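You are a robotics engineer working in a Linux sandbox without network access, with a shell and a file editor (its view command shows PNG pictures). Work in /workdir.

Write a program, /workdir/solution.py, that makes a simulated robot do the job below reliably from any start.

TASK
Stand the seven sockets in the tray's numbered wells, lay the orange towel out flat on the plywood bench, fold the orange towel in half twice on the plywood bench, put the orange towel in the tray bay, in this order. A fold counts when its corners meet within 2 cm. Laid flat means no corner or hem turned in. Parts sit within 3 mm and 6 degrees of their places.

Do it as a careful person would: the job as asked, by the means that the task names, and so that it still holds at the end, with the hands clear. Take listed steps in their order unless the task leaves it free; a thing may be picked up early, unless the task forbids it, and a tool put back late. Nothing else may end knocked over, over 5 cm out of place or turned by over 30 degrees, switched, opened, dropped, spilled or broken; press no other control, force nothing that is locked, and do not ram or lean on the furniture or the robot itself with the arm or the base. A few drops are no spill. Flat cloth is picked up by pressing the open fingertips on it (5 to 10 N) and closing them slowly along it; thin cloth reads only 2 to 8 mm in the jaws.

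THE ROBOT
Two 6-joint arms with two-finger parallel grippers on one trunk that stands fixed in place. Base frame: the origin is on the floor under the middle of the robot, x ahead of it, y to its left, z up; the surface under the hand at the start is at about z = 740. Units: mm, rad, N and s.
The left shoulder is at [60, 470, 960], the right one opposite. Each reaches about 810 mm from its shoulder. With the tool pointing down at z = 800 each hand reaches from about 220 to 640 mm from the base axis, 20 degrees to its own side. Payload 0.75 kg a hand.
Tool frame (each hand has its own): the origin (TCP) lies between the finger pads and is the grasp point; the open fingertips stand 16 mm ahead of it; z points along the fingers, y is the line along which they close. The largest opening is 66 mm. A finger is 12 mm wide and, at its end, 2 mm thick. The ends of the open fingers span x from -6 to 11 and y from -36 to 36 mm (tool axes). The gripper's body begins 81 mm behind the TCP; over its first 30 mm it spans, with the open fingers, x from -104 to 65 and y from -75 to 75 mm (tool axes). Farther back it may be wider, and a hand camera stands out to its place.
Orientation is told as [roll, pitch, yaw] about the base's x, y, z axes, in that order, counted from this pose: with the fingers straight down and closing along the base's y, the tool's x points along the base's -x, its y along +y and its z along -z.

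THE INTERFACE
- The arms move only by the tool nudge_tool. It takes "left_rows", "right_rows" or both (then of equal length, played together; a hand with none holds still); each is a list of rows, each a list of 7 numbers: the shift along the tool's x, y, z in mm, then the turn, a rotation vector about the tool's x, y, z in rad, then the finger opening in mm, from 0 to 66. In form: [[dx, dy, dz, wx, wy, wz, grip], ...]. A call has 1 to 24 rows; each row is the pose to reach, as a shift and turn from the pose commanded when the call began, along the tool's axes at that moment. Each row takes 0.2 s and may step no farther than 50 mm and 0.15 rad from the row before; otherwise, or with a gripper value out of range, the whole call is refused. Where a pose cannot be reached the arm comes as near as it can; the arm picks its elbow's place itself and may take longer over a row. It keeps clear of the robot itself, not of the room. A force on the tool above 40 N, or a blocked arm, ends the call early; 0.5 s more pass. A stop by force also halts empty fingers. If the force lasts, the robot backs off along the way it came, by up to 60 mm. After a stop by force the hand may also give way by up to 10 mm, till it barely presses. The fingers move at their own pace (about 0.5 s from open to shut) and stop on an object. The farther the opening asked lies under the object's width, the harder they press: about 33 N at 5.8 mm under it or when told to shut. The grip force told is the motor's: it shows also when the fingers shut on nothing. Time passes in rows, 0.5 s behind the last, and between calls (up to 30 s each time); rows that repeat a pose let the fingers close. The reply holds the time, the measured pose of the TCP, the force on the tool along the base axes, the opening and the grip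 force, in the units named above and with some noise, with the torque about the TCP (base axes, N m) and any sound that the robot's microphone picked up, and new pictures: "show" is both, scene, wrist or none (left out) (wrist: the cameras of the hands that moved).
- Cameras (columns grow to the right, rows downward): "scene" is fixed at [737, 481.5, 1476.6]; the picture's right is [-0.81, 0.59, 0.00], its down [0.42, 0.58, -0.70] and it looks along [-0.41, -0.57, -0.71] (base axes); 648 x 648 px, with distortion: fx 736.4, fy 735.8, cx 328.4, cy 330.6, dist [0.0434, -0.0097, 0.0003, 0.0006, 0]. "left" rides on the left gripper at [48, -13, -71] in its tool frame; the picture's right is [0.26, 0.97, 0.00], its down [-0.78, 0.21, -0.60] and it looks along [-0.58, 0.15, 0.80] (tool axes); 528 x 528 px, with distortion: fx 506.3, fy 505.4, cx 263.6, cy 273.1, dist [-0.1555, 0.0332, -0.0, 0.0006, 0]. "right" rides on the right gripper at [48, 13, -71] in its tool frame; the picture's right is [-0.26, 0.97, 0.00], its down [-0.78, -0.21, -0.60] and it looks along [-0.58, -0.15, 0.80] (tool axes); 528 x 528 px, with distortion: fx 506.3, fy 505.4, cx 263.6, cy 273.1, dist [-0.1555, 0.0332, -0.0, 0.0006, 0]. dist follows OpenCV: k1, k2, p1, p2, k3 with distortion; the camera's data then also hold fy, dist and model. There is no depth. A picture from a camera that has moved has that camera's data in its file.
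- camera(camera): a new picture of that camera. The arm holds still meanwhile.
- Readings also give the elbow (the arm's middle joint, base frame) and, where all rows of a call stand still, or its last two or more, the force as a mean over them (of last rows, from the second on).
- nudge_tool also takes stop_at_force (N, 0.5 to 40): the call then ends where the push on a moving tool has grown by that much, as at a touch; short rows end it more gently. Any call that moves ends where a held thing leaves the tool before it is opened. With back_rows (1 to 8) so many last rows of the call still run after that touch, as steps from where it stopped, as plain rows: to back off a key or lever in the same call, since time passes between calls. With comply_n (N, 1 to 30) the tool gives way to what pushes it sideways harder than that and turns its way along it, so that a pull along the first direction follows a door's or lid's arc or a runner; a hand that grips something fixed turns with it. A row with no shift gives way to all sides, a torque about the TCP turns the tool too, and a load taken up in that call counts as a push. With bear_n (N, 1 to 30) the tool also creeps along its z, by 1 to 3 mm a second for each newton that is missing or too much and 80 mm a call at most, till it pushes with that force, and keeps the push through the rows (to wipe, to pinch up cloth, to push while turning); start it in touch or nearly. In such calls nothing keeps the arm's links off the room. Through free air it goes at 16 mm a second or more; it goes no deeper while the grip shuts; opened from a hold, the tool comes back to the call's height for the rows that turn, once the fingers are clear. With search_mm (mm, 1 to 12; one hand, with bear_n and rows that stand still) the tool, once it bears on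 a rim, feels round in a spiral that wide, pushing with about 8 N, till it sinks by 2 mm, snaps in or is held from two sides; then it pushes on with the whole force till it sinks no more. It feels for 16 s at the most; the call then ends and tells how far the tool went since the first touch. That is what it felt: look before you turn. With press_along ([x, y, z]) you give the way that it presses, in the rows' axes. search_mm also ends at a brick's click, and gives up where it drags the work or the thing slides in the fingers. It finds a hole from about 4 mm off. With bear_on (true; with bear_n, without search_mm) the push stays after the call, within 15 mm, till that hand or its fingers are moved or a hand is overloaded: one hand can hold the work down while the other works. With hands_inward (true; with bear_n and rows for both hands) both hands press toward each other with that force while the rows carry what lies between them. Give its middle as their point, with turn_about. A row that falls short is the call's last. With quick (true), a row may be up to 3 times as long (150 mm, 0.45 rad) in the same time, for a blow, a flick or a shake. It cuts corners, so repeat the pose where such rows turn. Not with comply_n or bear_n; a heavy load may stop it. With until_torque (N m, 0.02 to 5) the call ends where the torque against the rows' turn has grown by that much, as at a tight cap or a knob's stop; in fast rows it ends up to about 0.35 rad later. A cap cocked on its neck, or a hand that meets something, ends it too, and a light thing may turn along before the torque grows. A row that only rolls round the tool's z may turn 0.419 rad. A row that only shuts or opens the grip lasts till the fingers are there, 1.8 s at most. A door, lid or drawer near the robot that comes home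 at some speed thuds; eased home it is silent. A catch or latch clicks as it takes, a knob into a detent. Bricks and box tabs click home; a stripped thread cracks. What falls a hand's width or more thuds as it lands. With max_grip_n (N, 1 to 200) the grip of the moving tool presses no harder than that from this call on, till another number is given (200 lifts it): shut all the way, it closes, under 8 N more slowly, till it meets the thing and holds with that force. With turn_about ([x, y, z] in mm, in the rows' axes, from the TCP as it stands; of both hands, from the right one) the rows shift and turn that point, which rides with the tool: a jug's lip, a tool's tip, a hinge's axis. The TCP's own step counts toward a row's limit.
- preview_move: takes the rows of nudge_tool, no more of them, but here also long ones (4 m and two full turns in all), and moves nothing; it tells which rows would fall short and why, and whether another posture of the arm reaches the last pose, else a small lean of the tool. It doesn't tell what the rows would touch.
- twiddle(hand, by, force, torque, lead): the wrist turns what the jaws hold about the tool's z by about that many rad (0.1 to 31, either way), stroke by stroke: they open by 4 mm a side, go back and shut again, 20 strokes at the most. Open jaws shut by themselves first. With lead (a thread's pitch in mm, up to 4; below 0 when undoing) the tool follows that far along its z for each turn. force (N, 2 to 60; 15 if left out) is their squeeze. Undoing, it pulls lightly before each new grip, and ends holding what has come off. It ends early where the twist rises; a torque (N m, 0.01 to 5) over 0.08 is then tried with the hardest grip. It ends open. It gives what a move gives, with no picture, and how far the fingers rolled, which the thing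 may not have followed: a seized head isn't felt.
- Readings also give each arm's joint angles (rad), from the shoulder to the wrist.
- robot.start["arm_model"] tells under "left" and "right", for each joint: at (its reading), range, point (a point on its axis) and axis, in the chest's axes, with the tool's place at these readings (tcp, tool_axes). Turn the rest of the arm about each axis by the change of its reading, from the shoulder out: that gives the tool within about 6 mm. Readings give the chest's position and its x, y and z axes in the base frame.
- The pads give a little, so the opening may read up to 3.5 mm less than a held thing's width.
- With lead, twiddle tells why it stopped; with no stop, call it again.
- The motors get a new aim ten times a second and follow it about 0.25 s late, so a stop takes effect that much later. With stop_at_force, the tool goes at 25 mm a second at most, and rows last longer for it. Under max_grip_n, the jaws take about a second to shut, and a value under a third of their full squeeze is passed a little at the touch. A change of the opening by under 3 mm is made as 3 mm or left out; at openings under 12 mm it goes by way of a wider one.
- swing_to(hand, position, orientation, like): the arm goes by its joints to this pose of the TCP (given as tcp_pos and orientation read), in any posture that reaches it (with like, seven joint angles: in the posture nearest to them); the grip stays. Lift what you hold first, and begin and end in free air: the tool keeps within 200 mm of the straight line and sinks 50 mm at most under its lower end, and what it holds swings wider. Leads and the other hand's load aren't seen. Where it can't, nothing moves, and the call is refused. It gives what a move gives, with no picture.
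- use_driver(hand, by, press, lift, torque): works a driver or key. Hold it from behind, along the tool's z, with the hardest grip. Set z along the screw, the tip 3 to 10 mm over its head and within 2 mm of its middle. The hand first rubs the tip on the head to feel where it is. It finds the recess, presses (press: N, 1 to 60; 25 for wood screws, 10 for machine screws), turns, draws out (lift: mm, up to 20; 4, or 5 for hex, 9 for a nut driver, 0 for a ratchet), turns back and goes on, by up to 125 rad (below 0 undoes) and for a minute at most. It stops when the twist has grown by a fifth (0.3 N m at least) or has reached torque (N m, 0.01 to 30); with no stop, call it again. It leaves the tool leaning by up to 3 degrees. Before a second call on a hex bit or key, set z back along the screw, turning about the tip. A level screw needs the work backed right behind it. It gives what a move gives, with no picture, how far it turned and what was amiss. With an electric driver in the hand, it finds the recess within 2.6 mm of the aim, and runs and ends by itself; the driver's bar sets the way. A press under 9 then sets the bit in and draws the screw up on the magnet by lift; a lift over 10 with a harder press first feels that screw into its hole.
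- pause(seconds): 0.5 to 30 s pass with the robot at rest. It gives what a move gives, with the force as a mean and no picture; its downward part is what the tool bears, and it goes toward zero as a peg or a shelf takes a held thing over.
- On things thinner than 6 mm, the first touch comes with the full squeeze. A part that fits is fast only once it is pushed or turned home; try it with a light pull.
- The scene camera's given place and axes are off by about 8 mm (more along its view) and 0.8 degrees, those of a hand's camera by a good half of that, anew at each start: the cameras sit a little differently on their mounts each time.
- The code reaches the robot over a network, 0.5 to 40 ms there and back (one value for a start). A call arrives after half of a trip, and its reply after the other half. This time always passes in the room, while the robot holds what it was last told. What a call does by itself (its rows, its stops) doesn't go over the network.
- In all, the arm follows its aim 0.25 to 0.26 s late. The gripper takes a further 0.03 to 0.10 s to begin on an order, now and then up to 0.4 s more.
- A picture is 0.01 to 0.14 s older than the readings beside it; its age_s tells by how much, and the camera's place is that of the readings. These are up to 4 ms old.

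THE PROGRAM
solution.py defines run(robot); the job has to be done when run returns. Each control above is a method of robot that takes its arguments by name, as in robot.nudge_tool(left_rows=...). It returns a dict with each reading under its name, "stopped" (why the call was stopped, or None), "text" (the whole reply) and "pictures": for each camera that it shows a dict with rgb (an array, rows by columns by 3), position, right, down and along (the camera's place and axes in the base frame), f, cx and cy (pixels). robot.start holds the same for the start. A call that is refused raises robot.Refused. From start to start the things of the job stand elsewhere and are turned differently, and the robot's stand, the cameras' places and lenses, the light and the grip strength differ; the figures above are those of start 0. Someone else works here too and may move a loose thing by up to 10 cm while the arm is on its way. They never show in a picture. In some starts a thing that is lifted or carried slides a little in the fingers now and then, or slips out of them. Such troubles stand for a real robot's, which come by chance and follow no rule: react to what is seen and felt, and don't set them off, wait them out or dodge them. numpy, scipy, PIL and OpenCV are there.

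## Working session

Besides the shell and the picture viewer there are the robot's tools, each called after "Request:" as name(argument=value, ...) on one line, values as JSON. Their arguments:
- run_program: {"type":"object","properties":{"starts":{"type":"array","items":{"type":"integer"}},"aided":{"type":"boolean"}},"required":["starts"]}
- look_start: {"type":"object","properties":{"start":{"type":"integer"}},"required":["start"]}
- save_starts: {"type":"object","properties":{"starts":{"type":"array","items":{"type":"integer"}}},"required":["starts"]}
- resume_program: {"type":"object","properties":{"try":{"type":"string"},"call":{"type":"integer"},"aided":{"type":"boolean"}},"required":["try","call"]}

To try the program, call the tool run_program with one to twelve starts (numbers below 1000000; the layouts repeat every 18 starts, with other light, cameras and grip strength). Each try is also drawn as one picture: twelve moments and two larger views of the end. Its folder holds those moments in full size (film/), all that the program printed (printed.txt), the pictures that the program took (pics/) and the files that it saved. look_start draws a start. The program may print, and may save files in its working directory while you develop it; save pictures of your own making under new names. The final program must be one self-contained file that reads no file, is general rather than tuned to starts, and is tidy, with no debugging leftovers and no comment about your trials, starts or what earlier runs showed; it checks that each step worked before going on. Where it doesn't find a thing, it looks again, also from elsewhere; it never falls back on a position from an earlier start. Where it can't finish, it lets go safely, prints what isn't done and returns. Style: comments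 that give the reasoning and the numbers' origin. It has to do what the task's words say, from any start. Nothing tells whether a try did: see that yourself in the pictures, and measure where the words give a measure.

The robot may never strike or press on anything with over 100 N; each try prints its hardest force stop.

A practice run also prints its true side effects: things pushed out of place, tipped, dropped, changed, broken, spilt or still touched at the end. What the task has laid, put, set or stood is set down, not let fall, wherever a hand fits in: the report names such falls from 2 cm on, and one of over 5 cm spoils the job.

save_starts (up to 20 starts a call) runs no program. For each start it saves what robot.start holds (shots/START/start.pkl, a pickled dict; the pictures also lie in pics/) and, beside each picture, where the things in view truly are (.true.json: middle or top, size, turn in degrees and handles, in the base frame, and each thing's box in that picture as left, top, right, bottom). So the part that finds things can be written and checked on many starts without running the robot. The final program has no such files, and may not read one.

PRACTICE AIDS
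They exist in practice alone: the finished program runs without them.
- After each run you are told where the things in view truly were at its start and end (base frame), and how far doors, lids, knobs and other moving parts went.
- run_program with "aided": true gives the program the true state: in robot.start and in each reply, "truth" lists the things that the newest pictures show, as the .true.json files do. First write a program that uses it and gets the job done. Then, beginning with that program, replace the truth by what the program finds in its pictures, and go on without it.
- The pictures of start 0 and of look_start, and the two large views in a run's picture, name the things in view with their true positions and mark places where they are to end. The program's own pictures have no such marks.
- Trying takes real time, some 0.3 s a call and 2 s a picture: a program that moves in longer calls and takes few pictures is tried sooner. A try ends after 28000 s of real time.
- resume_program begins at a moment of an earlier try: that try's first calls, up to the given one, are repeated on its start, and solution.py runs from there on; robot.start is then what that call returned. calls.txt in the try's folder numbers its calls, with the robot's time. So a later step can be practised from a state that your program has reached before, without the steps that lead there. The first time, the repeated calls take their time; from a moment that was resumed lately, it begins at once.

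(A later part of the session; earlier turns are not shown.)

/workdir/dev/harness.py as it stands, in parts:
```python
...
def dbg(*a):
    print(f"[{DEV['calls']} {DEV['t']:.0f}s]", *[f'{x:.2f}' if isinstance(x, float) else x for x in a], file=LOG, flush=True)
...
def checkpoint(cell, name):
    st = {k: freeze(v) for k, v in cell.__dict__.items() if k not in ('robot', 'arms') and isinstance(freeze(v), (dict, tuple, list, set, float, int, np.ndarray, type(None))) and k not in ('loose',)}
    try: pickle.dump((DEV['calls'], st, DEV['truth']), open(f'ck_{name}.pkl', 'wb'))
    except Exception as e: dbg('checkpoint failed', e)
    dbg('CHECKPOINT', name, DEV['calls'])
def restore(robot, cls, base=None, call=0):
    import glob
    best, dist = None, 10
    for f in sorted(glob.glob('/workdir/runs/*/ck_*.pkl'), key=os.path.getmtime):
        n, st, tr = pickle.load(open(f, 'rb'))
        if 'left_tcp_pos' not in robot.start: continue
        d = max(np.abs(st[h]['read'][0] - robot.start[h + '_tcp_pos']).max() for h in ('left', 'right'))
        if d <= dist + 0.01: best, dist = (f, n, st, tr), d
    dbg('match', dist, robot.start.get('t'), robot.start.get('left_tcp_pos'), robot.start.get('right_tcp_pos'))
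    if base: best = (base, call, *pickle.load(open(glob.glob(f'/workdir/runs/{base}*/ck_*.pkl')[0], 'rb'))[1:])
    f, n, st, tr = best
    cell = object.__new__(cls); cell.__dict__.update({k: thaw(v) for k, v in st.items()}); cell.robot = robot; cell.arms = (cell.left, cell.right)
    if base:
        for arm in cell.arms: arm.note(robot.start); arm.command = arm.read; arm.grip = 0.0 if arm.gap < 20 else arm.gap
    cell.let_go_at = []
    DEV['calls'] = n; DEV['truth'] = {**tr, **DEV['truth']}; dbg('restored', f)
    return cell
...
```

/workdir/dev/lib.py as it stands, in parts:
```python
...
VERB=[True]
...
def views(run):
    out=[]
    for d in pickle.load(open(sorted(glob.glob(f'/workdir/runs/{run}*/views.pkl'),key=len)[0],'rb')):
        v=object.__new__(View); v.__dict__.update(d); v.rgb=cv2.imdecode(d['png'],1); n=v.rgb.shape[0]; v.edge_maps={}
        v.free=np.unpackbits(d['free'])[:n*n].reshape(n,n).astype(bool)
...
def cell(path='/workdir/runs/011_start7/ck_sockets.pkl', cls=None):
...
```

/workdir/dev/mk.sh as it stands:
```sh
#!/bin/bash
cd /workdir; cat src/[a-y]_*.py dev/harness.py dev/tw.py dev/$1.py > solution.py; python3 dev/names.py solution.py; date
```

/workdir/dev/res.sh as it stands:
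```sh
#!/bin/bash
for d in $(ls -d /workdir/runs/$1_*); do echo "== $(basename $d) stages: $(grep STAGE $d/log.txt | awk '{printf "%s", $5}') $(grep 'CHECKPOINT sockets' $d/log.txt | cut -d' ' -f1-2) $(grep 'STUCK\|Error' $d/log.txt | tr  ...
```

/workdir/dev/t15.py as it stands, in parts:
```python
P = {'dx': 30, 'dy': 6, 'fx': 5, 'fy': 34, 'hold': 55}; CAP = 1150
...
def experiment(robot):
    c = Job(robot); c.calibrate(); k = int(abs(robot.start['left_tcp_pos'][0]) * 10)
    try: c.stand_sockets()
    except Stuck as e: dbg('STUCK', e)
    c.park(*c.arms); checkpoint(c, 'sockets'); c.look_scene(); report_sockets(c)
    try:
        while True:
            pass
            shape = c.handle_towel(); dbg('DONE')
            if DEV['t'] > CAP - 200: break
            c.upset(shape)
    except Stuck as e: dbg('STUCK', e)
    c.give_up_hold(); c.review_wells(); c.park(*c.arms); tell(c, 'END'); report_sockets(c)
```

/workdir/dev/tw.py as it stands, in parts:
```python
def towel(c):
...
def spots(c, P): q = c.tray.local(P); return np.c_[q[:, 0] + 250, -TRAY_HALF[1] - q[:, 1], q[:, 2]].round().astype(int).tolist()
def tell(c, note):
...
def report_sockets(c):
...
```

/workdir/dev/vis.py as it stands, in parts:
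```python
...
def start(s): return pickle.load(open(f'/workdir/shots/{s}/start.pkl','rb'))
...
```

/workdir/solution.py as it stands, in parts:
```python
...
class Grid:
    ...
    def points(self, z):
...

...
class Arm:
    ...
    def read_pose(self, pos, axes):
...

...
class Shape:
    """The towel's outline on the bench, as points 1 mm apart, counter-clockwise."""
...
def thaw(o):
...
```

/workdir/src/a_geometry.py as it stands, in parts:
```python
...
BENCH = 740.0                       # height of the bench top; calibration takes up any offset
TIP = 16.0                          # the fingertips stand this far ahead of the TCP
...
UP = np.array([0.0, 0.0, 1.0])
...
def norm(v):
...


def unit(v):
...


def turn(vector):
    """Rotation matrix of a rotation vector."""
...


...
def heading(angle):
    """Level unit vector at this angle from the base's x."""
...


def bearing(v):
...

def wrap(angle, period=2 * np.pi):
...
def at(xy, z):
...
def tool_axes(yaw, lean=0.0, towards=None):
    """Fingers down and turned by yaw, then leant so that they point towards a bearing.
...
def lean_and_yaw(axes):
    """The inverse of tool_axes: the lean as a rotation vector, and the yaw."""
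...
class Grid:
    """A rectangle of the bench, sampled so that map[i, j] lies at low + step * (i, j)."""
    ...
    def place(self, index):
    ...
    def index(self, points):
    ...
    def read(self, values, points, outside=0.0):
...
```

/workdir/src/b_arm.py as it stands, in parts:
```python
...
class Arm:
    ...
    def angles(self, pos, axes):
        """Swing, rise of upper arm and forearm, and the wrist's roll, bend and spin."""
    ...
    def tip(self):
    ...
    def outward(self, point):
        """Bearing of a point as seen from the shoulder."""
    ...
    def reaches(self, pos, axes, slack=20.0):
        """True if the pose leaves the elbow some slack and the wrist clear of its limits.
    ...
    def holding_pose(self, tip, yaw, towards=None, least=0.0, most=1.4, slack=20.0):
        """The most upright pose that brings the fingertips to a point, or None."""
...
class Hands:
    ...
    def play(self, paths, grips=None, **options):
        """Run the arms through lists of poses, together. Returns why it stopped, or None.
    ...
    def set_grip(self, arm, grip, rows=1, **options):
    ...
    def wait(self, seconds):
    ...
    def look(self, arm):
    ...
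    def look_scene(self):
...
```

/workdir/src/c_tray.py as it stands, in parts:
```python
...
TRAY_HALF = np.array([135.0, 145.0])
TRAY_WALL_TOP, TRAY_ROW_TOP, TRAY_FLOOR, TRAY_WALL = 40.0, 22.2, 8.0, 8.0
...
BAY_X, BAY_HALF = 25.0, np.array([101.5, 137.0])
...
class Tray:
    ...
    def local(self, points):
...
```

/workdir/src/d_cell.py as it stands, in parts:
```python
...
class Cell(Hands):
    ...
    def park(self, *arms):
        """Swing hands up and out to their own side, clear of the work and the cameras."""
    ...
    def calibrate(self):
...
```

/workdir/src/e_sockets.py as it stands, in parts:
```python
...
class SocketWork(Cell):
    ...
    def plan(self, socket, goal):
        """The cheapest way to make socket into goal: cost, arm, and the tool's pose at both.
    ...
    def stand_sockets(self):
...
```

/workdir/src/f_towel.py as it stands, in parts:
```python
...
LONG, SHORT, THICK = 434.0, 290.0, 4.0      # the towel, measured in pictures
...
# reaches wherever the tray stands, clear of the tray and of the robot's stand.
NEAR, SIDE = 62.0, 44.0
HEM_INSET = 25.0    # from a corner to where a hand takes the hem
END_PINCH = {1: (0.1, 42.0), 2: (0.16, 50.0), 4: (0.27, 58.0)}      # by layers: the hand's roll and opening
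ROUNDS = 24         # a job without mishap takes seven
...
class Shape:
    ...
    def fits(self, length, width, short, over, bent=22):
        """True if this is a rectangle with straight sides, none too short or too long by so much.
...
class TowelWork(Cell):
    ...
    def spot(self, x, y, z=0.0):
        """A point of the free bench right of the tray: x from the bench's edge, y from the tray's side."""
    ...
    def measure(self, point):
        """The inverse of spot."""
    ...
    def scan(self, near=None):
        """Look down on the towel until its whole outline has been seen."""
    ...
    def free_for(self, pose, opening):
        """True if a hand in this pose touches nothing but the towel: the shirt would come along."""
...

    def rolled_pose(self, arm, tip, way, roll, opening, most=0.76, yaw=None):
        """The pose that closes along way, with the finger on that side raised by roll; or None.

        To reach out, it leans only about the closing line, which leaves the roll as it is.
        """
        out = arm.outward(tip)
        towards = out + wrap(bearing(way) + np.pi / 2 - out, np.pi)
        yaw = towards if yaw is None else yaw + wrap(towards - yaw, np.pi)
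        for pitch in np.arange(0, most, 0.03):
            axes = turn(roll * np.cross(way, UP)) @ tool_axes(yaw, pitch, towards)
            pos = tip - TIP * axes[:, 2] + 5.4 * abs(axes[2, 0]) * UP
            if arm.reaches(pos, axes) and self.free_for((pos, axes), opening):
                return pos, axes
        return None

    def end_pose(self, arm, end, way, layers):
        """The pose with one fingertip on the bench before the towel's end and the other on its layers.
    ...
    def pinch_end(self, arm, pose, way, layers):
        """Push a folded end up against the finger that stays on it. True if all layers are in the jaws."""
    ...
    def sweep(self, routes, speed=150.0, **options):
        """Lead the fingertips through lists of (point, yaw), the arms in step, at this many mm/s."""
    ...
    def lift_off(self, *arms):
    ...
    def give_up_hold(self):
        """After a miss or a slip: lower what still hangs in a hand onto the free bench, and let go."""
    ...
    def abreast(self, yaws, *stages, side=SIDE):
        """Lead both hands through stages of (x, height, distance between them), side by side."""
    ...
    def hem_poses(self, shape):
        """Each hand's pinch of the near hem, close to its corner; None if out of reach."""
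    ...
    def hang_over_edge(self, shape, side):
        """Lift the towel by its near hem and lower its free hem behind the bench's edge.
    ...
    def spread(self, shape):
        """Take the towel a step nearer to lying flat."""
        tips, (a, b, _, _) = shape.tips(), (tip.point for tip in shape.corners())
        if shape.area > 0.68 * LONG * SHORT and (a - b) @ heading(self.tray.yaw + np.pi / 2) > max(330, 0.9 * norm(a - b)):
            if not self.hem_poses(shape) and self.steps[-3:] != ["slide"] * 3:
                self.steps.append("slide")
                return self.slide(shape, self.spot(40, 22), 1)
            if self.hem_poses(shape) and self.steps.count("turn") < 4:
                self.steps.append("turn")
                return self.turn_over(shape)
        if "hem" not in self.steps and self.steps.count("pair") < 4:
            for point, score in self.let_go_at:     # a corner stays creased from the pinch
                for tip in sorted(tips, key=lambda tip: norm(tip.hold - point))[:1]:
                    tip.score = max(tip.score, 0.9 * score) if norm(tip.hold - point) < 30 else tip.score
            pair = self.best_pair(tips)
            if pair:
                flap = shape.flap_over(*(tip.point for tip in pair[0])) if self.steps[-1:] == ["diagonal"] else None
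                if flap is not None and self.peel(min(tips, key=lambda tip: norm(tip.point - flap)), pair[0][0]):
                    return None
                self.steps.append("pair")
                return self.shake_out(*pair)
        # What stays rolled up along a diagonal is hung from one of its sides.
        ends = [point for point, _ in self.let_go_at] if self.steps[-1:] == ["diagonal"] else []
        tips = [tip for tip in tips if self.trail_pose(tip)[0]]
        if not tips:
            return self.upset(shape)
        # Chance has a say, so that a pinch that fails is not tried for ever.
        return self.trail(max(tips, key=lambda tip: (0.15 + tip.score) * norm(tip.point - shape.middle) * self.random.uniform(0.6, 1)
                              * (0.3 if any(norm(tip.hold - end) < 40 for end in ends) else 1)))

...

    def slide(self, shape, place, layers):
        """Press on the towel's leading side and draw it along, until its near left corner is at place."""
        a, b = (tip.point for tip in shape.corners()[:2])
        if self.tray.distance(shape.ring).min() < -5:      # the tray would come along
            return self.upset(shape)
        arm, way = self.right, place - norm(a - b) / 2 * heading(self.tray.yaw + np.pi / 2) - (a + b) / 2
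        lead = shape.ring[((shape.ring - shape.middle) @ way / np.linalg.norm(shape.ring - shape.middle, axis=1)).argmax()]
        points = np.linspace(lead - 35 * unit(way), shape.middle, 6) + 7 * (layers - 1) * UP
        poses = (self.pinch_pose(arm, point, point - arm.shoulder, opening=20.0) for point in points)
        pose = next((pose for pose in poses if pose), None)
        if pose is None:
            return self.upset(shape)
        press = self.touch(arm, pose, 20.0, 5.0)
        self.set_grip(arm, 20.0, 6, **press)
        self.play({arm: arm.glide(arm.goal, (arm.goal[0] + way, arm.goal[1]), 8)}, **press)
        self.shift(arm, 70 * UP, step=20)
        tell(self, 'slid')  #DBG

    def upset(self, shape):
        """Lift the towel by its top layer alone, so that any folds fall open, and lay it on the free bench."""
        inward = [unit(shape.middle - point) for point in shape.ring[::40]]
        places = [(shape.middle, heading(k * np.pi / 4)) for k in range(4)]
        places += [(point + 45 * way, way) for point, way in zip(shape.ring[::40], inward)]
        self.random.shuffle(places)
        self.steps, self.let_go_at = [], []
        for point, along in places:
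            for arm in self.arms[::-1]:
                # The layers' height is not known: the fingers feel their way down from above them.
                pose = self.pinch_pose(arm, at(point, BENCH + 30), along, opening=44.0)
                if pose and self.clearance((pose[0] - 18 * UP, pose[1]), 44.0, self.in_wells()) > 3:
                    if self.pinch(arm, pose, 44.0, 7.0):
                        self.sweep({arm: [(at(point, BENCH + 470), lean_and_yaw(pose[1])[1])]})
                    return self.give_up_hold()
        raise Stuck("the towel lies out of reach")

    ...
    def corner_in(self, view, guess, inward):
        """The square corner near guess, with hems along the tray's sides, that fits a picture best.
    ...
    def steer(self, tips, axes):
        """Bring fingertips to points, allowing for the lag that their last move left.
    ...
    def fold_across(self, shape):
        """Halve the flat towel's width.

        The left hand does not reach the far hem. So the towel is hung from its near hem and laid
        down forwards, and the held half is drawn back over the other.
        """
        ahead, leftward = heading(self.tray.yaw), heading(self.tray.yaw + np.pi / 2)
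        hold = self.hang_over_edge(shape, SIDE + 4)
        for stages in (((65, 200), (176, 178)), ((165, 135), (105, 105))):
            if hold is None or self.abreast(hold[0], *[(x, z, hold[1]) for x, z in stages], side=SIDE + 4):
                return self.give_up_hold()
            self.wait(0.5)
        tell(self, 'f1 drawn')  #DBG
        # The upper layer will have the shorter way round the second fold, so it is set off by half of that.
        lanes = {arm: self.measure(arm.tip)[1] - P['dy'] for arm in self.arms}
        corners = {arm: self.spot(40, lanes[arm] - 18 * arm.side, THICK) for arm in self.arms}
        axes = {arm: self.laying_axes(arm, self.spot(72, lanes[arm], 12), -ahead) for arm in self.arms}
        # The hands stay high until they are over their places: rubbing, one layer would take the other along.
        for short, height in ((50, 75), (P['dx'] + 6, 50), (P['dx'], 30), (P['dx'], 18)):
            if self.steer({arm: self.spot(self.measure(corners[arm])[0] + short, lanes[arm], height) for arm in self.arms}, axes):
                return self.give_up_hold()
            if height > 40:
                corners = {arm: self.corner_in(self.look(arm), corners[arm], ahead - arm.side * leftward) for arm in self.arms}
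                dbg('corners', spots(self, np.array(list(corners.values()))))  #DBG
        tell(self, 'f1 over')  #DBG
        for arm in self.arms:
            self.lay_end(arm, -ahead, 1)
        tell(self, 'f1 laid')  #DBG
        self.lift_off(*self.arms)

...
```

```bash
cd /workdir/dev; cat > q12.py <<'E'
from lib import *
VERB[0]=False
for f in ['042_start43','042_start49','042_start39','042_start47','042_start41','042_start38','042_start37']:
    c=cell(f'/workdir/runs/{f}/ck_sockets.pkl'); L,R=c.arms; print(f,c.tray.pos.round(), L.hand)
    g=Grid(c.spot(-90, 700), c.spot(560, -330), 1.0); c.shirt=(g,np.zeros(g.shape,bool))
    ahead=heading(c.tray.yaw); left=heading(c.tray.yaw+np.pi/2)
    def rng(arm,p,way,op=8.):
        ok=[round(r,2) for r in np.arange(-0.7,0.71,0.05) if c.rolled_pose(arm,p,way,r,op)]
        return (min(ok),max(ok)) if ok else None
    print('  f1 L',[rng(L,c.spot(x,50,15),-ahead) for x in (70,90,130)],' R',[rng(R,c.spot(x,440,15),-ahead) for x in (70,90,130)])
    print('  f2 R',[rng(R,c.spot(x,60,26),left) for x in (80,105,125)], 'y130', rng(R,c.spot(100,130,20),left), 'y425', rng(R,c.spot(100,425,10),left))
    print('  stow L',rng(L,c.tray.place(BAY_X,68,30),left),' R',rng(R,c.tray.place(BAY_X,-68,30),-left))
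E
python3 q12.py
```

```text
042_start43 [503.  20. 740.] 199.7274643107452
  f1 L [(np.float64(-0.6), np.float64(0.05)), (np.float64(-0.65), np.float64(0.0)), (np.float64(-0.7), np.float64(-0.2))]  R [(np.float64(-0.2), np.float64(0.7)), (np.float64(-0.2), np.float64(0.7)), (np.float64(-0.25), np.float64(0.7))]
  f2 R [(np.float64(-0.7), np.float64(0.55)), (np.float64(-0.7), np.float64(0.6)), (np.float64(-0.7), np.float64(0.65))] y130 (np.float64(-0.7), np.float64(0.65)) y425 (np.float64(-0.7), np.float64(0.7))
  stow L (np.float64(-0.7), np.float64(0.4))  R (np.float64(-0.7), np.float64(0.3))
042_start49 [504.  77. 740.] 199.7272890718742
  f1 L [(np.float64(-0.6), np.float64(0.25)), (np.float64(-0.7), np.float64(0.25)), (np.float64(-0.7), np.float64(0.2))]  R [(np.float64(-0.25), np.float64(0.7)), (np.float64(-0.25), np.float64(0.7)), (np.float64(-0.3), np.float64(0.7))]
  f2 R [(np.float64(-0.7), np.float64(0.6)), (np.float64(-0.7), np.float64(0.65)), (np.float64(-0.7), np.float64(0.65))] y130 (np.float64(-0.7), np.float64(0.6)) y425 (np.float64(-0.7), np.float64(0.7))
  stow L (np.float64(-0.7), np.float64(0.65))  R (np.float64(-0.7), np.float64(0.05))
042_start39 [504. 122. 740.] 199.72566184644376
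  f1 L [(np.float64(-0.6), np.float64(0.35)), (np.float64(-0.7), np.float64(0.4)), (np.float64(-0.7), np.float64(0.45))]  R [(np.float64(-0.45), np.float64(0.7)), (np.float64(-0.45), np.float64(0.7)), (np.float64(-0.3), np.float64(0.7))]
  f2 R [(np.float64(-0.7), np.float64(0.6)), (np.float64(-0.7), np.float64(0.65)), (np.float64(-0.7), np.float64(0.7))] y130 (np.float64(-0.7), np.float64(0.6)) y425 (np.float64(-0.7), np.float64(0.7))
  stow L (np.float64(-0.7), np.float64(0.7))  R (np.float64(-0.7), np.float64(-0.25))
042_start47 [551. 126. 740.] 199.72468550482188
  f1 L [(np.float64(-0.7), np.float64(0.3)), (np.float64(-0.7), np.float64(0.3)), (np.float64(-0.7), np.float64(0.25))]  R [(np.float64(-0.45), np.float64(0.7)), (np.float64(-0.3), np.float64(0.7)), (np.float64(-0.35), np.float64(0.7))]
  f2 R [(np.float64(-0.7), np.float64(0.7)), (np.float64(-0.7), np.float64(0.7)), (np.float64(-0.7), np.float64(0.7))] y130 (np.float64(-0.7), np.float64(0.7)) y425 (np.float64(-0.7), np.float64(0.7))
  stow L (np.float64(-0.7), np.float64(0.7))  R (np.float64(-0.7), np.float64(-0.6))
042_start41 [505. 169. 740.] 199.73129449337677
  f1 L [(np.float64(-0.6), np.float64(0.5)), (np.float64(-0.7), np.float64(0.55)), (np.float64(-0.7), np.float64(0.5))]  R [(np.float64(-0.2), np.float64(0.7)), (np.float64(-0.25), np.float64(0.7)), (np.float64(-0.3), np.float64(0.7))]
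  f2 R [(np.float64(-0.7), np.float64(0.65)), (np.float64(-0.7), np.float64(0.7)), (np.float64(-0.7), np.float64(0.7))] y130 (np.float64(-0.7), np.float64(0.6)) y425 (np.float64(-0.7), np.float64(0.7))
  stow L (np.float64(-0.7), np.float64(0.7))  R (np.float64(-0.7), np.float64(-0.7))
042_start38 [550. 175. 740.] 199.72165631197834
  f1 L [(np.float64(-0.7), np.float64(0.4)), (np.float64(-0.7), np.float64(0.4)), (np.float64(-0.7), np.float64(0.45))]  R [(np.float64(-0.3), np.float64(0.7)), (np.float64(-0.3), np.float64(0.7)), (np.float64(-0.35), np.float64(0.7))]
  f2 R [(np.float64(-0.7), np.float64(0.7)), (np.float64(-0.65), np.float64(0.7)), (np.float64(-0.6), np.float64(0.7))] y130 (np.float64(-0.7), np.float64(0.7)) y425 (np.float64(-0.7), np.float64(0.7))
  stow L (np.float64(-0.7), np.float64(0.7))  R None
042_start37 [505. 220. 740.] 199.724234884002
  f1 L [(np.float64(-0.6), np.float64(0.65)), (np.float64(-0.7), np.float64(0.65)), (np.float64(-0.7), np.float64(0.55))]  R [(np.float64(-0.2), np.float64(0.7)), (np.float64(-0.2), np.float64(0.7)), (np.float64(-0.25), np.float64(0.7))]
  f2 R [(np.float64(-0.5), np.float64(0.7)), (np.float64(-0.45), np.float64(0.7)), (np.float64(-0.4), np.float64(0.7))] y130 (np.float64(-0.7), np.float64(0.65)) y425 (np.float64(-0.7), np.float64(0.7))
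  stow L (np.float64(-0.7), np.float64(0.7))  R None
```

```bash
cd /workdir; grep -n "END_PINCH\|def end_pose" -A0 src_bak_1945/f_towel.py; sed -n '/def end_pose/,/def sweep/p' src_bak_1945/f_towel.py; sed -n '/def fold_along/,/def handle_towel/p' src_bak_1945/f_towel.py; grep -h "TOWEL \(f2\|st\|RESULT[23]\)" runs/042_*/log.txt | sed 's/\.00//g; s/, /,/g; s/TOWEL //; s/ open [0-9.]*//' | cut -c1-190 | head -40
```

```text
15:END_PINCH = {1: (0.1, 42.0), 2: (0.19, 42.0), 4: (0.34, 46.0)}      # by layers: the hand's roll and opening
--
198:    def end_pose(self, arm, end, way, layers):
--
203:        out, (roll, opening) = arm.outward(end), END_PINCH[layers]
--
215:        self.pinch(arm, pose, END_PINCH[layers][1], 10.0, way - abs(pose[1][2, 1]) * UP)
    def end_pose(self, arm, end, way, layers):
        """The pose with one fingertip on the bench before a folded end and the other on its layers.

        way points into the cloth. The hand is rolled by the layers' thickness. None if out of reach.
        """
        out, (roll, opening) = arm.outward(end), END_PINCH[layers]
        yaw = out + wrap(bearing(way) + np.pi / 2 - out, np.pi)
        for pitch in np.arange(0, 0.76 if layers == 1 else 0.31, 0.03):
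            axes = turn(roll * np.cross(way, UP)) @ tool_axes(yaw, pitch)
            across = axes[:, 1] * np.sign(axes[:, 1] @ way)
            pos = end - 8 * way + opening / 2 * across - TIP * axes[:, 2] + 5.4 * abs(axes[2, 0]) * UP
            if arm.reaches(pos, axes) and self.clearance((pos + 3 * UP, axes), opening, self.in_wells()) > 3:
                return pos, axes
        return None

    def pinch_end(self, arm, pose, way, layers):
        """Push a folded end up against the finger that stays on it. True if all layers are in the jaws."""
        self.pinch(arm, pose, END_PINCH[layers][1], 10.0, way - abs(pose[1][2, 1]) * UP)
        return arm.gap > 2.0 * layers - (layers == 1)

    def sweep(self, routes, speed=150.0, **options):
    def fold_along(self, shape):
        """Lay the right end of the folded strip on its left end.

        It is carried low: hanging high from one point, its sides would curl into a tube.
        """
        arm, (a, b, c, d) = self.right, (tip.point for tip in shape.corners())
        way = unit(a - b)
        across = np.cross(way, UP)
        pose = self.end_pose(arm, b + P['hold'] * unit(c - b), way, 2)
        if pose is None or not self.pinch_end(arm, pose, way, 2):
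            return self.give_up_hold()
        tell(self, 'f2 pinched')  #DBG
        # The pinch gathers 6 mm of the end, and leaves its corners some 24 mm ahead of the fingers.
        hold, yaw = at(arm.tip, BENCH), lean_and_yaw(pose[1])[1]
        goal = a + ((hold - b) @ across - 11) * across - 40 * way
        dbg('f2 goal', spots(self, np.array([a, b, c, d, hold, goal])))  #DBG
        route = [(hold + 25 * way + 55 * UP, yaw), (hold + 55 * way + 70 * UP, yaw), (goal - 35 * way + 70 * UP, yaw)]
        if self.sweep({arm: route}) or any(self.steer({arm: goal - k * way + z * UP}, {arm: yaw}) for k, z in ((10, 40), (0, 18))):
            return self.give_up_hold()
        tell(self, 'f2 over')  #DBG
        self.release(arm)
        tell(self, 'f2 released')  #DBG

    def stow(self, shape):
        """Carry the folded towel into the bay by its open end, which keeps the layers together.

        Where the left hand does not reach that end, the right one takes it and turns it about.
        """
        a, b, c, d = (tip.point for tip in shape.corners())
        way = unit(b + c - a - d)
        goals = {arm: self.tray.place(BAY_X, 82 * arm.side, TRAY_FLOOR) for arm in self.arms}
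        plans = ((arm, self.end_pose(arm, a + part * (d - a), way, 4)) for part in (0.45, 0.4, 0.35, 0.3) for arm in self.arms
                 if arm.holding_pose(goals[arm], 0, arm.outward(goals[arm]), most=0.5))
        arm, pose = next((plan for plan in plans if plan[1]), (None, None))
        if pose is None:
            return self.slide(shape, self.spot(30, 38), 4)
        if not self.pinch_end(arm, pose, way, 4):
            return self.give_up_hold()
        tell(self, 'st pinched')  #DBG
        hold, yaw, trailing = at(arm.tip, BENCH), lean_and_yaw(pose[1])[1], heading(self.tray.yaw - arm.side * np.pi / 2)
        route = [(hold + 30 * way + 90 * UP, yaw), (hold + 60 * way + 275 * UP, yaw)]
        yaw += bearing(trailing) - bearing(way)
        route += [(goals[arm] + 172 * trailing + 265 * UP, yaw)]
        # The fold touches down near the bay's end, and the hand comes down on an arc round it.
        arc = [(goals[arm] + k * trailing + z * UP, yaw) for k, z in ((172, 205), (145, 180), (85, 160), (35, 115), (8, 55))]
        if self.sweep({arm: route}) or self.sweep({arm: arc}, 100) or self.steer({arm: goals[arm] + 14 * UP}, {arm: yaw}):
            return self.give_up_hold()
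        tell(self, 'st over')  #DBG
        self.release(arm, opening=40.0)
        tell(self, 'st released')  #DBG

    def handle_towel(self):
[373 619s] f2 pinched [[77,473,15],[69,473,14],[46,44,5],[61,44,3]] top 770 tips [[77,-322,270],[129,445,6]] [66.0,9.6]
[377 625s] f2 over [[63,90,51],[15,88,33],[45,41,6],[61,42,3]] top 795 tips [[77,-322,270],[104,77,19]] [66.0,9.3]
[380 633s] f2 released [[34,80,13],[11,68,3],[44,44,5],[59,47,3]] top 775 tips [[77,-322,270],[100,79,69]] [66.0,30.0]
[386 645s] RESULT2 [[34,80,13],[11,68,3],[44,44,5],[59,47,3]] top 775 tips [[174,63,347],[85,473,268]] [66.0,66.0]
[380 643s] f2 pinched [[85,466,8],[57,468,14],[33,42,5],[51,39,3]] top 763 tips [[34,-372,265],[115,438,3]] [65.6,8.2]
[384 649s] f2 over [[57,98,32],[30,99,42],[33,40,4],[51,38,3]] top 794 tips [[34,-372,265],[89,73,20]] [65.6,8.2]
[387 652s] f2 released [[41,46,22],[18,38,5],[32,41,3],[51,39,3]] top 779 tips [[34,-372,265],[86,74,70]] [65.6,29.6]
[390 656s] RESULT2 [[41,46,22],[18,38,5],[32,41,3],[51,39,3]] top 779 tips [[34,-372,265],[110,138,326]] [65.6,65.5]
[402 676s] st pinched [[55,65,46],[33,38,16],[48,44,12],[63,50,10]] top 786 tips [[100,74,11],[30,422,270]] [9.4,65.5]
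[406 686s] st over [[227,-213,66],[200,-245,59],[224,-254,51],[249,-250,24]] top 806 tips [[275,-226,35],[30,422,270]] [8.3,65.5]
[409 688s] st released [[215,-250,31],[191,-259,17],[206,-265,13],[219,-260,11]] top 790 tips [[274,-228,85],[30,422,270]] [40.3,65.5]
[412 693s] RESULT3 [[215,-250,31],[191,-259,17],[206,-265,13],[219,-260,11]] top 790 tips [[257,-154,327],[30,422,270]] [66.0,65.5]
[340 566s] f2 pinched [[79,449,13],[63,462,22],[75,36,11],[74,24,3]] top 774 tips [[83,-427,270],[116,434,2]] [66.0,10.9]
[344 572s] f2 over [[82,66,27],[62,58,45],[68,31,11],[75,23,3]] top 804 tips [[83,-427,270],[124,63,18]] [66.0,10.8]
[347 581s] f2 released [[82,59,20],[63,27,16],[66,32,10],[75,23,3]] top 790 tips [[83,-427,270],[122,63,73]] [66.0,30.6]
[352 585s] RESULT2 [[82,59,20],[63,27,16],[66,32,10],[75,23,3]] top 790 tips [[83,-427,270],[140,69,341]] [66.0,66.0]
[373 627s] RESULT3 [[80,61,20],[64,29,14],[63,33,8],[75,29,3]] top 783 tips [[78,-418,271],[79,228,340]] [66.0,66.0]
[385 652s] st pinched [[91,64,23],[86,39,34],[79,39,25],[99,34,3]] top 781 tips [[132,66,8],[74,371,271]] [8.6,66.0]
[389 662s] st over [[140,-85,66],[229,-231,68],[225,-240,57],[236,-254,30]] top 810 tips [[274,-228,29],[74,372,271]] [7.2,66.0]
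[392 670s] st released [[140,-86,67],[223,-260,25],[212,-261,16],[223,-259,11]] top 810 tips [[273,-229,81],[74,372,271]] [40.2,66.0]
[395 675s] RESULT3 [[140,-86,67],[223,-260,25],[212,-261,16],[223,-259,11]] top 810 tips [[259,-150,327],[74,372,271]] [66.0,66.0]
[364 626s] f2 pinched [[90,450,4],[66,461,3],[3,53,8],[30,36,3]] top 773 tips [[34,-419,272],[127,438,3]] [65.7,10.3]
[368 632s] f2 over [[36,93,21],[14,104,34],[1,48,8],[30,35,3]] top 797 tips [[34,-419,272],[71,77,21]] [65.7,7.6]
[371 635s] f2 released [[23,71,21],[-4,50,12],[-2,51,4],[30,37,3]] top 779 tips [[34,-419,272],[67,78,74]] [65.7,30.2]
[376 640s] RESULT2 [[23,71,21],[-4,50,12],[-2,51,4],[30,37,3]] top 779 tips [[34,-419,272],[37,252,351]] [65.7,65.9]
[388 660s] st pinched [[31,82,21],[7,63,31],[8,56,14],[54,62,3]] top 785 tips [[79,79,8],[29,374,270]] [9.9,65.9]
[392 670s] st over [[228,-221,33],[212,-249,56],[210,-255,43],[258,-247,21]] top 804 tips [[275,-228,28],[29,374,270]] [9.2,65.9]
[395 673s] st released [[215,-228,27],[196,-257,23],[191,-256,15],[221,-263,11]] top 789 tips [[272,-231,71],[29,374,271]] [40.3,65.9]
[398 678s] RESULT3 [[215,-228,27],[196,-257,23],[191,-256,15],[221,-263,11]] top 789 tips [[227,-116,328],[29,374,271]] [65.9,65.9]
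[390 618s] f2 pinched [[71,435,5],[60,451,13],[49,23,12],[45,33,3]] top 761 tips [[80,-417,271],[96,430,4]] [65.9,6.1]
[394 624s] f2 over [[63,71,27],[48,74,43],[50,22,12],[45,32,3]] top 784 tips [[80,-418,272],[89,66,20]] [65.9,5.9]
[397 632s] f2 released [[59,47,34],[42,29,20],[45,31,9],[41,41,3]] top 792 tips [[80,-417,272],[85,65,72]] [65.9,30.4]
[402 637s] RESULT2 [[60,37,21],[42,29,21],[45,31,9],[41,41,3]] top 778 tips [[80,-418,272],[153,50,338]] [65.9,65.9]
[414 657s] st pinched [[81,59,47],[67,54,54],[69,38,37],[61,37,6]] top 794 tips [[114,66,9],[73,381,272]] [10.3,65.9]
[418 667s] st over [[245,-221,70],[229,-223,77],[229,-236,67],[230,-262,26]] top 817 tips [[274,-227,31],[74,381,273]] [8.8,65.9]
[421 675s] st released [[223,-261,29],[212,-272,25],[218,-280,16],[216,-268,11]] top 790 tips [[274,-229,82],[74,381,273]] [39.5,65.9]
[426 682s] RESULT3 [[223,-261,29],[212,-272,25],[218,-280,16],[216,-268,11]] top 790 tips [[334,-203,339],[74,381,274]] [65.5,65.9]
[450 730s] RESULT3 [[197,-218,30],[195,-236,25],[203,-244,15],[199,-233,11]] top 787 tips [[78,-411,270],[96,254,329]] [65.5,65.9]
[471 772s] RESULT3 [[197,-216,30],[195,-233,25],[202,-240,16],[197,-228,11]] top 786 tips [[81,-411,268],[101,248,332]] [65.5,65.9]
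[376 622s] f2 pinched [[85,448,11],[61,453,25],[37,32,7],[51,33,3]] top 770 tips [[82,-470,268],[113,433,4]] [65.9,9.7]
```

```bash
cd /workdir; python3 - <<'E'
import re
s=open('src/f_towel.py').read()
s=s.replace("NEAR, SIDE = 62.0, 44.0","NEAR, SIDE = 85.0, 44.0")
s=s.replace("END_PINCH = {1: (0.1, 42.0), 2: (0.16, 50.0), 4: (0.27, 58.0)}","END_PINCH = {1: (0.1, 42.0), 2: (0.19, 42.0), 4: (0.34, 46.0)}")
# reach at the end of the follow
s=s.replace('''    def rolled_pose(self, arm, tip, way, roll, opening, most=0.76, yaw=None):
        """The pose that closes along way, with the finger on that side raised by roll; or None.

        To reach out, it leans only about the closing line, which leaves the roll as it is.
        """''','''    def rolled_pose(self, arm, tip, way, roll, opening, most=0.76, yaw=None):
        """The pose that closes along way, with the finger on that side raised by roll; or None.

        To reach out, it leans only about the closing line, which leaves the roll as it is.
        It has room to follow that finger while it closes.
        """''')
s=s.replace("            if arm.reaches(pos, axes) and self.free_for((pos, axes), opening):","            if all(arm.reaches(pos + k * opening * way - 6 * k * UP, axes) for k in (0, 0.6)) and self.free_for((pos, axes), opening):")
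old=s[s.index("    def slide(self, shape, place, layers):"):s.index("    def upset(self, shape):")]
new='''    def drag(self, shape, place):
        """Draw the nearly flat towel along by its leading hem, until its near left corner is at place."""
        corner = shape.corners()[0].point
        way, inward = place - corner, np.cross(UP, np.roll(shape.ring, -15, 0) - np.roll(shape.ring, 15, 0))
        leading = [(point, unit(normal)) for point, normal in zip(shape.ring[::12], inward[::12])
                   if unit(normal) @ unit(way) < -0.6 and self.measure(point)[0] > 10]
        # Pulled in line with that corner, the towel does not swivel about it.
        for point, normal in sorted(leading, key=lambda hold: abs(np.cross(hold[0] - corner, way)[2])):
            for arm in self.arms:
                pose = self.end_pose(arm, point, normal, 1)
                goal = point + 30 * normal + way + 15 * unit(way)
                if pose and self.rolled_pose(arm, goal + 15 * UP, normal, 0.0, 50.0):
                    if self.pinch_end(arm, pose, normal, 1):
                        yaw = lean_and_yaw(pose[1])[1]
                        self.sweep({arm: [(at(arm.tip, BENCH + 30), yaw), (goal + 30 * UP, yaw), (goal + 15 * UP, yaw)]}, 100)
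                    self.give_up_hold()
                    tell(self, 'dragged')  #DBG
                    return True
        return False

'''
s=s.replace(old,new)
s=s.replace('''            if not self.hem_poses(shape) and self.steps[-3:] != ["slide"] * 3:
                self.steps.append("slide")
                return self.slide(shape, self.spot(40, 22), 1)''','''            if not self.hem_poses(shape) and self.steps.count("drag") < 2 and self.drag(shape, self.spot(45, 30)):
                return self.steps.append("drag")''')
s=s.replace("            return self.slide(shape, self.spot(30, 38), 4)","            return self.upset(shape)")
open('src/f_towel.py','w').write(s)
E
cat > dev/t16.py <<'E'
CAP = 1450; REC = []; P = {}
def fspots(c, Q): q = c.tray.local(np.array(Q)); return np.c_[q[:, 0] + 250, -TRAY_HALF[1] - q[:, 1], q[:, 2]]
def rec(c, note, **kw):
    T = tell(c, note)
    REC.append(dict(note=note, call=DEV['calls'], T=fspots(c, T), tips=fspots(c, [a.tip for a in c.arms]), axes=[a.pose[1] for a in c.arms], gaps=[a.gap for a in c.arms], P=dict(P), **kw))
    pickle.dump(REC, open('rec.pkl', 'wb')); return T
def closeups(c, shape, before, stage): pass
class X(Job):
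    def axes_for(self, arm, point, way):
        rolls = np.arange(-0.35, 0.2, 0.05) if P['rel'] == 'slide' else np.r_[P.get('roll', 0.06), np.arange(0, -0.4, -0.06)]
        poses = (self.rolled_pose(arm, point, way, roll, 8.0, yaw=lean_and_yaw(arm.goal[1])[1]) for roll in rolls)
        return next((pose[1] for pose in poses if pose), arm.goal[1])
    def let_go(self, arms, way, wide):
        paths, grips = {}, {}
        for arm in arms:
            pos, axes = arm.goal; along = axes[:, 1] * np.sign(axes[:, 1] @ way)
            if P['rel'] == 'slide':
                g = [arm.gap + 14] * 10; paths[arm] = [(pos, axes)] * 4 + [(pos + k * (42 * way + 24 * UP), axes) for k in np.arange(1, 7) / 6]
            else:
                g = list(np.linspace(arm.gap + 8, wide, 6)); along = along if along[2] > 0 else at(along, 0)
                paths[arm] = [(pos + (k - arm.gap) / 2 * along, axes) for k in g]
                end = paths[arm][-1][0]
                paths[arm] += [(end + k * (26 if P['rel'] == 'wipe' else 0) * way, axes) for k in np.arange(1, 5) / 4]; g += [wide] * 4
            grips[arm] = g
        self.play(paths, grips); self.lift_off(*arms)
    def fold_across(self, shape):
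        global HEM_INSET
        END_PINCH[1] = (4.2 / P['open'], float(P['open'])); HEM_INSET = float(P['inset'])
        try: return self.fold1(shape)
        finally: END_PINCH[1] = (0.1, 42.0); HEM_INSET = 25.0
    def fold1(self, shape):
        ahead, leftward = heading(self.tray.yaw), heading(self.tray.yaw + np.pi / 2); side = 30 + P['inset'] - 3
        if not self.hem_poses(shape): return None
        rec(self, 'f1 start')
        for arm in self.arms: self.set_grip(arm, arm.grip, max_grip_n=P['grip'])
        hold = self.hang_over_edge(shape, side); e = 10 + 0.6 * (42 - P['open'])
        rec(self, 'f1 hung', ok=hold is not None)
        for stages in (((65, 200), (176 + e, 178)), ((175 + P['short'] / 2, 135), (115 + P['short'], 105))):
            if hold is None or self.abreast(hold[0], *[(x, z, hold[1]) for x, z in stages], side=side):
                return self.give_up_hold()
            self.wait(0.5)
        rec(self, 'f1 drawn')
        lanes = {arm: self.measure(arm.tip)[1] for arm in self.arms}
        corners = {arm: self.spot(45, lanes[arm] - (P['inset'] - 7) * arm.side, THICK) for arm in self.arms}
        dx = P['open'] - 4 + P['short']
        axes = {arm: self.axes_for(arm, self.spot(45 + dx, lanes[arm], 12), -ahead) for arm in self.arms}
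        for short, height in ((dx + 20, 75), (dx + 6, 50), (dx, 32), (dx, P['z'])):
            if self.steer({arm: self.spot(self.measure(corners[arm])[0] + short, lanes[arm], height) for arm in self.arms}, axes):
                return self.give_up_hold()
            if height > 40:
                corners = {arm: self.corner_in(self.look(arm), corners[arm], ahead - arm.side * leftward) for arm in self.arms}
                dbg('corners', spots(self, np.array(list(corners.values()))))
        rec(self, 'f1 over', corners=fspots(self, list(corners.values())))
        self.let_go(self.arms, -ahead, P['open'] + 4)
        rec(self, 'f1 laid'); return True
    def carry_end(self, pose, way, fall, goal_of, z, name):
        arm = self.right
        if pose is None: dbg('no pose'); return None
        ok = self.pinch_end(arm, pose, way, 2); rec(self, name + ' pinched', ok=ok)
        if not ok: return self.give_up_hold()
        hold, yaw = at(arm.tip, BENCH), lean_and_yaw(pose[1])[1]; goal = goal_of(hold)
        route = [(hold + 25 * way + 55 * UP, yaw), (hold + 55 * way + 70 * UP, yaw), (goal - 30 * way + 70 * UP, yaw)]
        axes = {arm: self.axes_for(arm, goal + 22 * UP, way)}
        if self.sweep({arm: route}) or any(self.steer({arm: goal - k * way + h * UP}, axes) for k, h in ((8, 55), (0, 40), (0, z))):
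            return self.give_up_hold()
        rec(self, name + ' over', goal=fspots(self, [goal])); self.look(arm)
        self.let_go([arm], way, P['open'] + 6)
        rec(self, name + ' laid'); return True
    def fold_along(self, shape):
        END_PINCH[2] = (8.0 / P['open'], float(P['open']))
        a, b, c, d = (tip.point for tip in shape.corners()); way = unit(a - b); across = np.cross(way, UP)
        rec(self, 'f2 start', outline=fspots(self, [a, b, c, d])); self.set_grip(self.right, self.right.grip, max_grip_n=P['grip'])
        return self.carry_end(self.end_pose(self.right, b + P['hold'] * unit(c - b), way, 2), way, way,
                              lambda hold: a + ((hold - b) @ across - 5) * across - (P['open'] - 6 + P['short']) * way, P['z'], 'f2')
    def unfold(self, pair):
        END_PINCH[2] = (0.19, 42.0); P.update(open=42, rel='free')
        T, _ = towel(self); ahead, left = heading(self.tray.yaw), heading(self.tray.yaw + np.pi / 2)
        rest = T[[k for k in range(4) if k not in pair]]; lead = max(T[pair], key=lambda p: p @ left)
        end = at(lead + (rest.mean(0) - lead) @ ahead * ahead + 62 * ahead, BENCH + 10)
        return self.carry_end(self.end_pose(self.right, end, -left, 2), -left, -left, lambda hold: hold + ((rest.mean(0) - hold) @ left - 392) * left, 16, 'un')
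    def stow(self, shape, mock=False):
        END_PINCH[4] = (15.5 / P['open'], float(P['open']))
        a, b, c, d = (tip.point for tip in shape.corners()); way = unit(b + c - a - d)
        goals = {arm: self.tray.place(BAY_X, 68 * arm.side, TRAY_FLOOR) for arm in self.arms}
        plans = ((arm, part, self.end_pose(arm, a + part * (d - a), way, 4)) for part in (P['part'], 0.3) for arm in self.arms
                 if arm.holding_pose(goals[arm], 0, arm.outward(goals[arm]), most=0.5))
        arm, part, pose = next((plan for plan in plans if plan[2]), (None,) * 3)
        if pose is None: dbg('no stow pose'); return None
        rec(self, 'st start', outline=fspots(self, [a, b, c, d]), part=part, mock=mock); self.set_grip(arm, arm.grip, max_grip_n=200)
        ok = self.pinch_end(arm, pose, way, 4); rec(self, 'st pinched', ok=ok)
        if not ok: return self.give_up_hold()
        goal = goals[arm] + arm.side * (part - 0.5) * (SHORT / 2) * heading(self.tray.yaw)
        hold, yaw, trailing = at(arm.tip, BENCH), lean_and_yaw(pose[1])[1], heading(self.tray.yaw - arm.side * np.pi / 2)
        if mock: goal, trailing = self.spot(40 + part * 145, 72), heading(self.tray.yaw - np.pi / 2)
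        route = [(hold + 30 * way + 90 * UP, yaw), (hold + 60 * way + 265 * UP, yaw)]
        yaw += bearing(trailing) - bearing(way); m = 0.55 if mock else 1
        route += [(goal + m * 160 * trailing + 255 * UP, yaw)]
        arc = [(goal + m * k * trailing + z * UP, yaw) for k, z in ((160, 193), (135, 168), (80, 150), (33, 108), (8, 55))]
        if self.sweep({arm: route}) or self.sweep({arm: arc}, 100): return self.give_up_hold()
        self.steer({arm: goal + P['z'] * UP}, {arm: self.axes_for(arm, goal + 22 * UP, -trailing)})
        rec(self, 'st over'); self.let_go([arm], -trailing, 50); rec(self, 'st laid'); return True
def experiment(robot):
    c = X(robot); c.calibrate(); rng = np.random.default_rng(int(abs(robot.start['left_tcp_pos'][0]) * 10 + abs(robot.start['right_tcp_pos'][1]) * 1000))
    pick = lambda *o: o[rng.integers(len(o))]
    try: c.stand_sockets()
    except Stuck as e: dbg('STUCK', e)
    c.park(*c.arms); checkpoint(c, 'sockets'); c.look_scene(); report_sockets(c)
    combos = [(o, r) for o in (26, 33, 42) for r in ('free', 'wipe', 'slide')]; rng.shuffle(combos); n1 = n2 = n3 = 0; state = 'heap'; shape = None
    combos2 = [(o, r) for o in (35, 42) for r in ('free', 'wipe', 'slide')]; rng.shuffle(combos2)
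    try:
        while DEV['t'] < CAP:
            shape = c.scan(c.spot(150, 235) if state != 'packet' else c.spot(120, 140)); T, t = towel(c)
            a, b = (tip.point for tip in shape.corners()[:2]); f = shape.area / LONG / SHORT
            near = all(min(norm((p - q)[:2]) for q in T) < 15 for p in (a, b)) and norm(a - b) > 395
            dbg('STATE', state, f, near, n1, n2, n3)
            if state in ('heap', 'short') and near and c.hem_poses(shape) and (f > 0.9 or state == 'short'):
                c.steps, c.let_go_at = [], []; P.clear()
                real = n1 >= 9 or DEV['t'] > CAP - 480; o, r = (33, 'free') if real else combos[n1]
                P.update(open=int(o), rel=str(r), inset=pick(25, 36), grip=pick(200, 14), z=pick(15, 21), short=0 if real else 50)
                if real: P.update(inset=30, grip=200, z=17)
                dbg('PARAMS', P); ok = c.fold_across(shape); n1 += 1
                for arm in c.arms: c.set_grip(arm, arm.grip, max_grip_n=200)
                state = ('strip' if real else 'short') if ok else 'short'
            elif state == 'strip' and shape.fits(LONG, SHORT / 2, 40, 40, 40):
                pair = list(np.argsort(fspots(c, T)[:, 1])[2:]); real = n2 >= 5 or DEV['t'] > CAP - 170; o, r = combos2[n2 % 6]; P.clear()
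                P.update(open=int(o), rel=str(r), hold=pick(42, 58), grip=200, z=pick(22, 30), short=0 if real else 70)
                if real: P.update(open=42, rel='wipe', z=26)
                dbg('PARAMS', P); ok = c.fold_along(shape); n2 += 1
                if ok and real: state = 'packet'
                elif ok: c.scan(c.spot(120, 140)); c.unfold(pair)
            elif state == 'packet' and shape.fits(LONG / 2, SHORT / 2, 40, 50, 45):
                P.clear(); P.update(open=pick(42, 48), rel=pick('free', 'wipe'), part=pick(0.3, 0.45), z=pick(20, 28)); dbg('PARAMS', P)
                mock = n3 < 2 and DEV['t'] < CAP - 60; n3 += 1
                if not c.stow(shape, mock): state = 'lost'
                elif not mock: c.scan(c.tray.pos); break
            elif state != 'heap' and f < 0.66: state = 'heap'; c.upset(shape)
            else: state = 'heap'; c.spread(shape)
    except Stuck as e: dbg('STUCK', e)
    c.give_up_hold(); c.park(*c.arms); tell(c, 'END'); report_sockets(c)
E
dev/mk.sh t16 && python3 -c "import solution"; sed -n '/def set_grip/,+2p' src/b_arm.py
```

```text
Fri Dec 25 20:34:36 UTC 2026
    def set_grip(self, arm, grip, rows=1, **options):
        return self.play({arm: [arm.goal] * rows}, {arm: grip}, **options)
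```

```bash
cd /workdir/dev; cat > mock.py <<'E'
# dry run of solution.py with a perfect robot and synthetic towel outlines
import sys, os, pickle, numpy as np
os.makedirs('/tmp/mock', exist_ok=True); os.chdir('/tmp/mock'); sys.path.insert(0, '/workdir')
import solution as S
from solution import *
def make(cls, ck='043_start67'):
    n, st, tr = pickle.load(open(f'/workdir/runs/{ck}/ck_sockets.pkl', 'rb'))
    c = object.__new__(cls); c.__dict__.update({k: thaw(v) for k, v in st.items()}); c.arms = (c.left, c.right); DEV['truth'] = tr
    c.steps = []; c.let_go_at = []; c.random = np.random.default_rng(0); c.loose = []; c.mirages = []
    g = Grid(c.spot(-90, 700), c.spot(560, -330), 1.0); c.shirt = (g, np.zeros(g.shape, bool)); c.g = g
    d = pickle.load(open(f'/workdir/runs/{ck}/views.pkl', 'rb'))[-3]
    v = object.__new__(View); v.__dict__.update(d); v.rgb = cv2.imdecode(d['png'], 1); n = v.rgb.shape[0]; v.edge_maps = {}; v.free = np.ones((n, n), bool)
    def play(paths, grips=None, **o):
        for arm, path in paths.items():
            for p in path:
                if not arm.reaches(*p, slack=0): print('   unreachable', arm.name, c.measure(p[0]).round(), sys._getframe(1).f_code.co_name); break
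            g = np.broadcast_to((grips or {}).get(arm, arm.grip), len(path))[-1]
            arm.command = arm.read = arm.read_pose(*path[-1]); arm.grip = float(g); arm.gap = max(float(g), 9.0)
        DEV['t'] += 0.2 * max(len(p) for p in paths.values()) + 0.5; DEV['calls'] += 1
    c.play = play; c.look = lambda arm: v; c.look_scene = lambda: v; c.wait = lambda s: None; c.v = v
    return c
def rect(c, x0, y0, w, l, corners=None):
    q = c.tray.local(c.g.points(BENCH)); x, y = q[..., 0] + 250, -TRAY_HALF[1] - q[..., 1]
    T = DEV['truth']['call-out tray']['centre']
    DEV['truth']['orange towel']['own_corners'] = [[T[0] - 250 + a, T[1] - 145 - b, 745] for a, b in corners or ((x0, y0), (x0, y0 + l), (x0 + w, y0 + l), (x0 + w, y0))]
    return Shape(c.g, (x > x0) & (x < x0 + w) & (y > y0) & (y < y0 + l), [c.v])
E
cat > m1.py <<'E'
from mock import *
for ck in ('043_start67','043_start55','043_start65','043_start59'):
  c=make(X,ck); print(ck,c.tray.pos)
  for rel in ('free','slide','wipe'):
    S.P.update(open=26,rel=rel,inset=36,grip=14,z=15,short=50); t=DEV['t']; print(c.fold_across(rect(c,50,30,290,434)),DEV['t']-t)
    S.P.update(open=35,hold=42,z=22,short=70); print(c.fold_along(rect(c,45,30,145,434)))
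    rect(c,45,30,145,250,[(45,30),(45,100),(45,95),(45,30)]); print(c.unfold([1,2]))
    S.P.update(open=48,part=.45); print(c.stow(rect(c,45,30,145,217),True),c.stow(rect(c,45,30,145,217)))
  print('drag',c.drag(rect(c,-10,30,290,434),c.spot(45,30)),c.drag(rect(c,150,60,290,434),c.spot(45,30)))
E
python3 m1.py 2>&1 | tail -70
```

```text
043_start67 [502.6  79.9 740. ]
True 45.0
True
True
True True
True 51.099999999999994
True
True
True True
True 51.10000000000002
True
True
True True
drag True True
043_start55 [505.8 220.5 740. ]
None 0.0
True
True
True True
None 0.0
   unreachable right [ 83.  82. 114.] lift_off
True
True
True True
None 0.0
True
True
True True
drag True True
043_start65 [552.  125.2 740. ]
True 44.0
True
True
True True
True 44.80000000000007
True
True
True True
True 44.59999999999991
True
True
True True
drag True True
043_start59 [506.3 169.2 740. ]
True 44.0
True
True
True True
True 44.399999999999864
True
True
True True
True 44.399999999999864
True
True
True True
drag True True
```

```bash
cd /workdir/dev; cat > m2.py <<'E'
from mock import *
for ck in ('043_start55','043_start59','043_start67'):
  c=make(X,ck); ahead=heading(c.tray.yaw); print(ck)
  for op,roll in ((26,.16),(26,.1),(33,.127),(42,.1)):
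    S.END_PINCH[1]=(roll,op)
    print(op,roll,[[int(c.end_pose(c.right,c.spot(x,y),ahead,1) is not None) for x in (15,30,50,80)] for y in (400,428,445,460)])
  p=c.spot(55,428); ax=turn(.16*np.cross(ahead,UP))@tool_axes(c.right.outward(p)+wrap(np.pi/2-c.right.outward(p),np.pi)); R=c.right
  print(R.angles(p-TIP*ax[:,2],ax).round(2).tolist(), norm(p-216*ax[:,2]-R.shoulder))
E
python3 m2.py
```

```text
043_start55
26 0.16 [[0, 1, 1, 1], [0, 0, 0, 1], [0, 0, 0, 1], [0, 0, 1, 1]]
26 0.1 [[0, 1, 1, 1], [0, 1, 1, 1], [0, 1, 1, 1], [0, 1, 1, 1]]
33 0.127 [[0, 1, 1, 1], [0, 1, 1, 1], [0, 0, 1, 1], [0, 1, 1, 1]]
42 0.1 [[1, 1, 1, 1], [1, 1, 1, 1], [1, 1, 1, 1], [0, 1, 1, 1]]
[0.52, 1.11, -1.21, -0.36, 0.23, -0.7] 240.9683367794564
043_start59
26 0.16 [[0, 0, 0, 1], [0, 0, 1, 1], [0, 0, 1, 1], [0, 0, 1, 1]]
26 0.1 [[0, 1, 1, 1], [0, 1, 1, 1], [0, 1, 1, 1], [0, 1, 1, 1]]
33 0.127 [[0, 1, 1, 1], [0, 1, 1, 1], [0, 1, 1, 1], [0, 1, 1, 1]]
42 0.1 [[1, 1, 1, 1], [1, 1, 1, 1], [1, 1, 1, 1], [1, 1, 1, 1]]
[0.32, 1.14, -1.25, -0.31, 0.17, -0.95] 220.58840414614724
043_start67
26 0.16 [[0, 1, 1, 1], [0, 1, 1, 1], [0, 1, 1, 1], [0, 1, 1, 1]]
26 0.1 [[1, 1, 1, 1], [1, 1, 1, 1], [1, 1, 1, 1], [1, 1, 1, 1]]
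33 0.127 [[1, 1, 1, 1], [1, 1, 1, 1], [1, 1, 1, 1], [1, 1, 1, 1]]
42 0.1 [[1, 1, 1, 1], [1, 1, 1, 1], [1, 1, 1, 1], [1, 1, 1, 1]]
[-0.12, 1.13, -1.24, 0.13, 0.17, 1.32] 227.10495184455382
```

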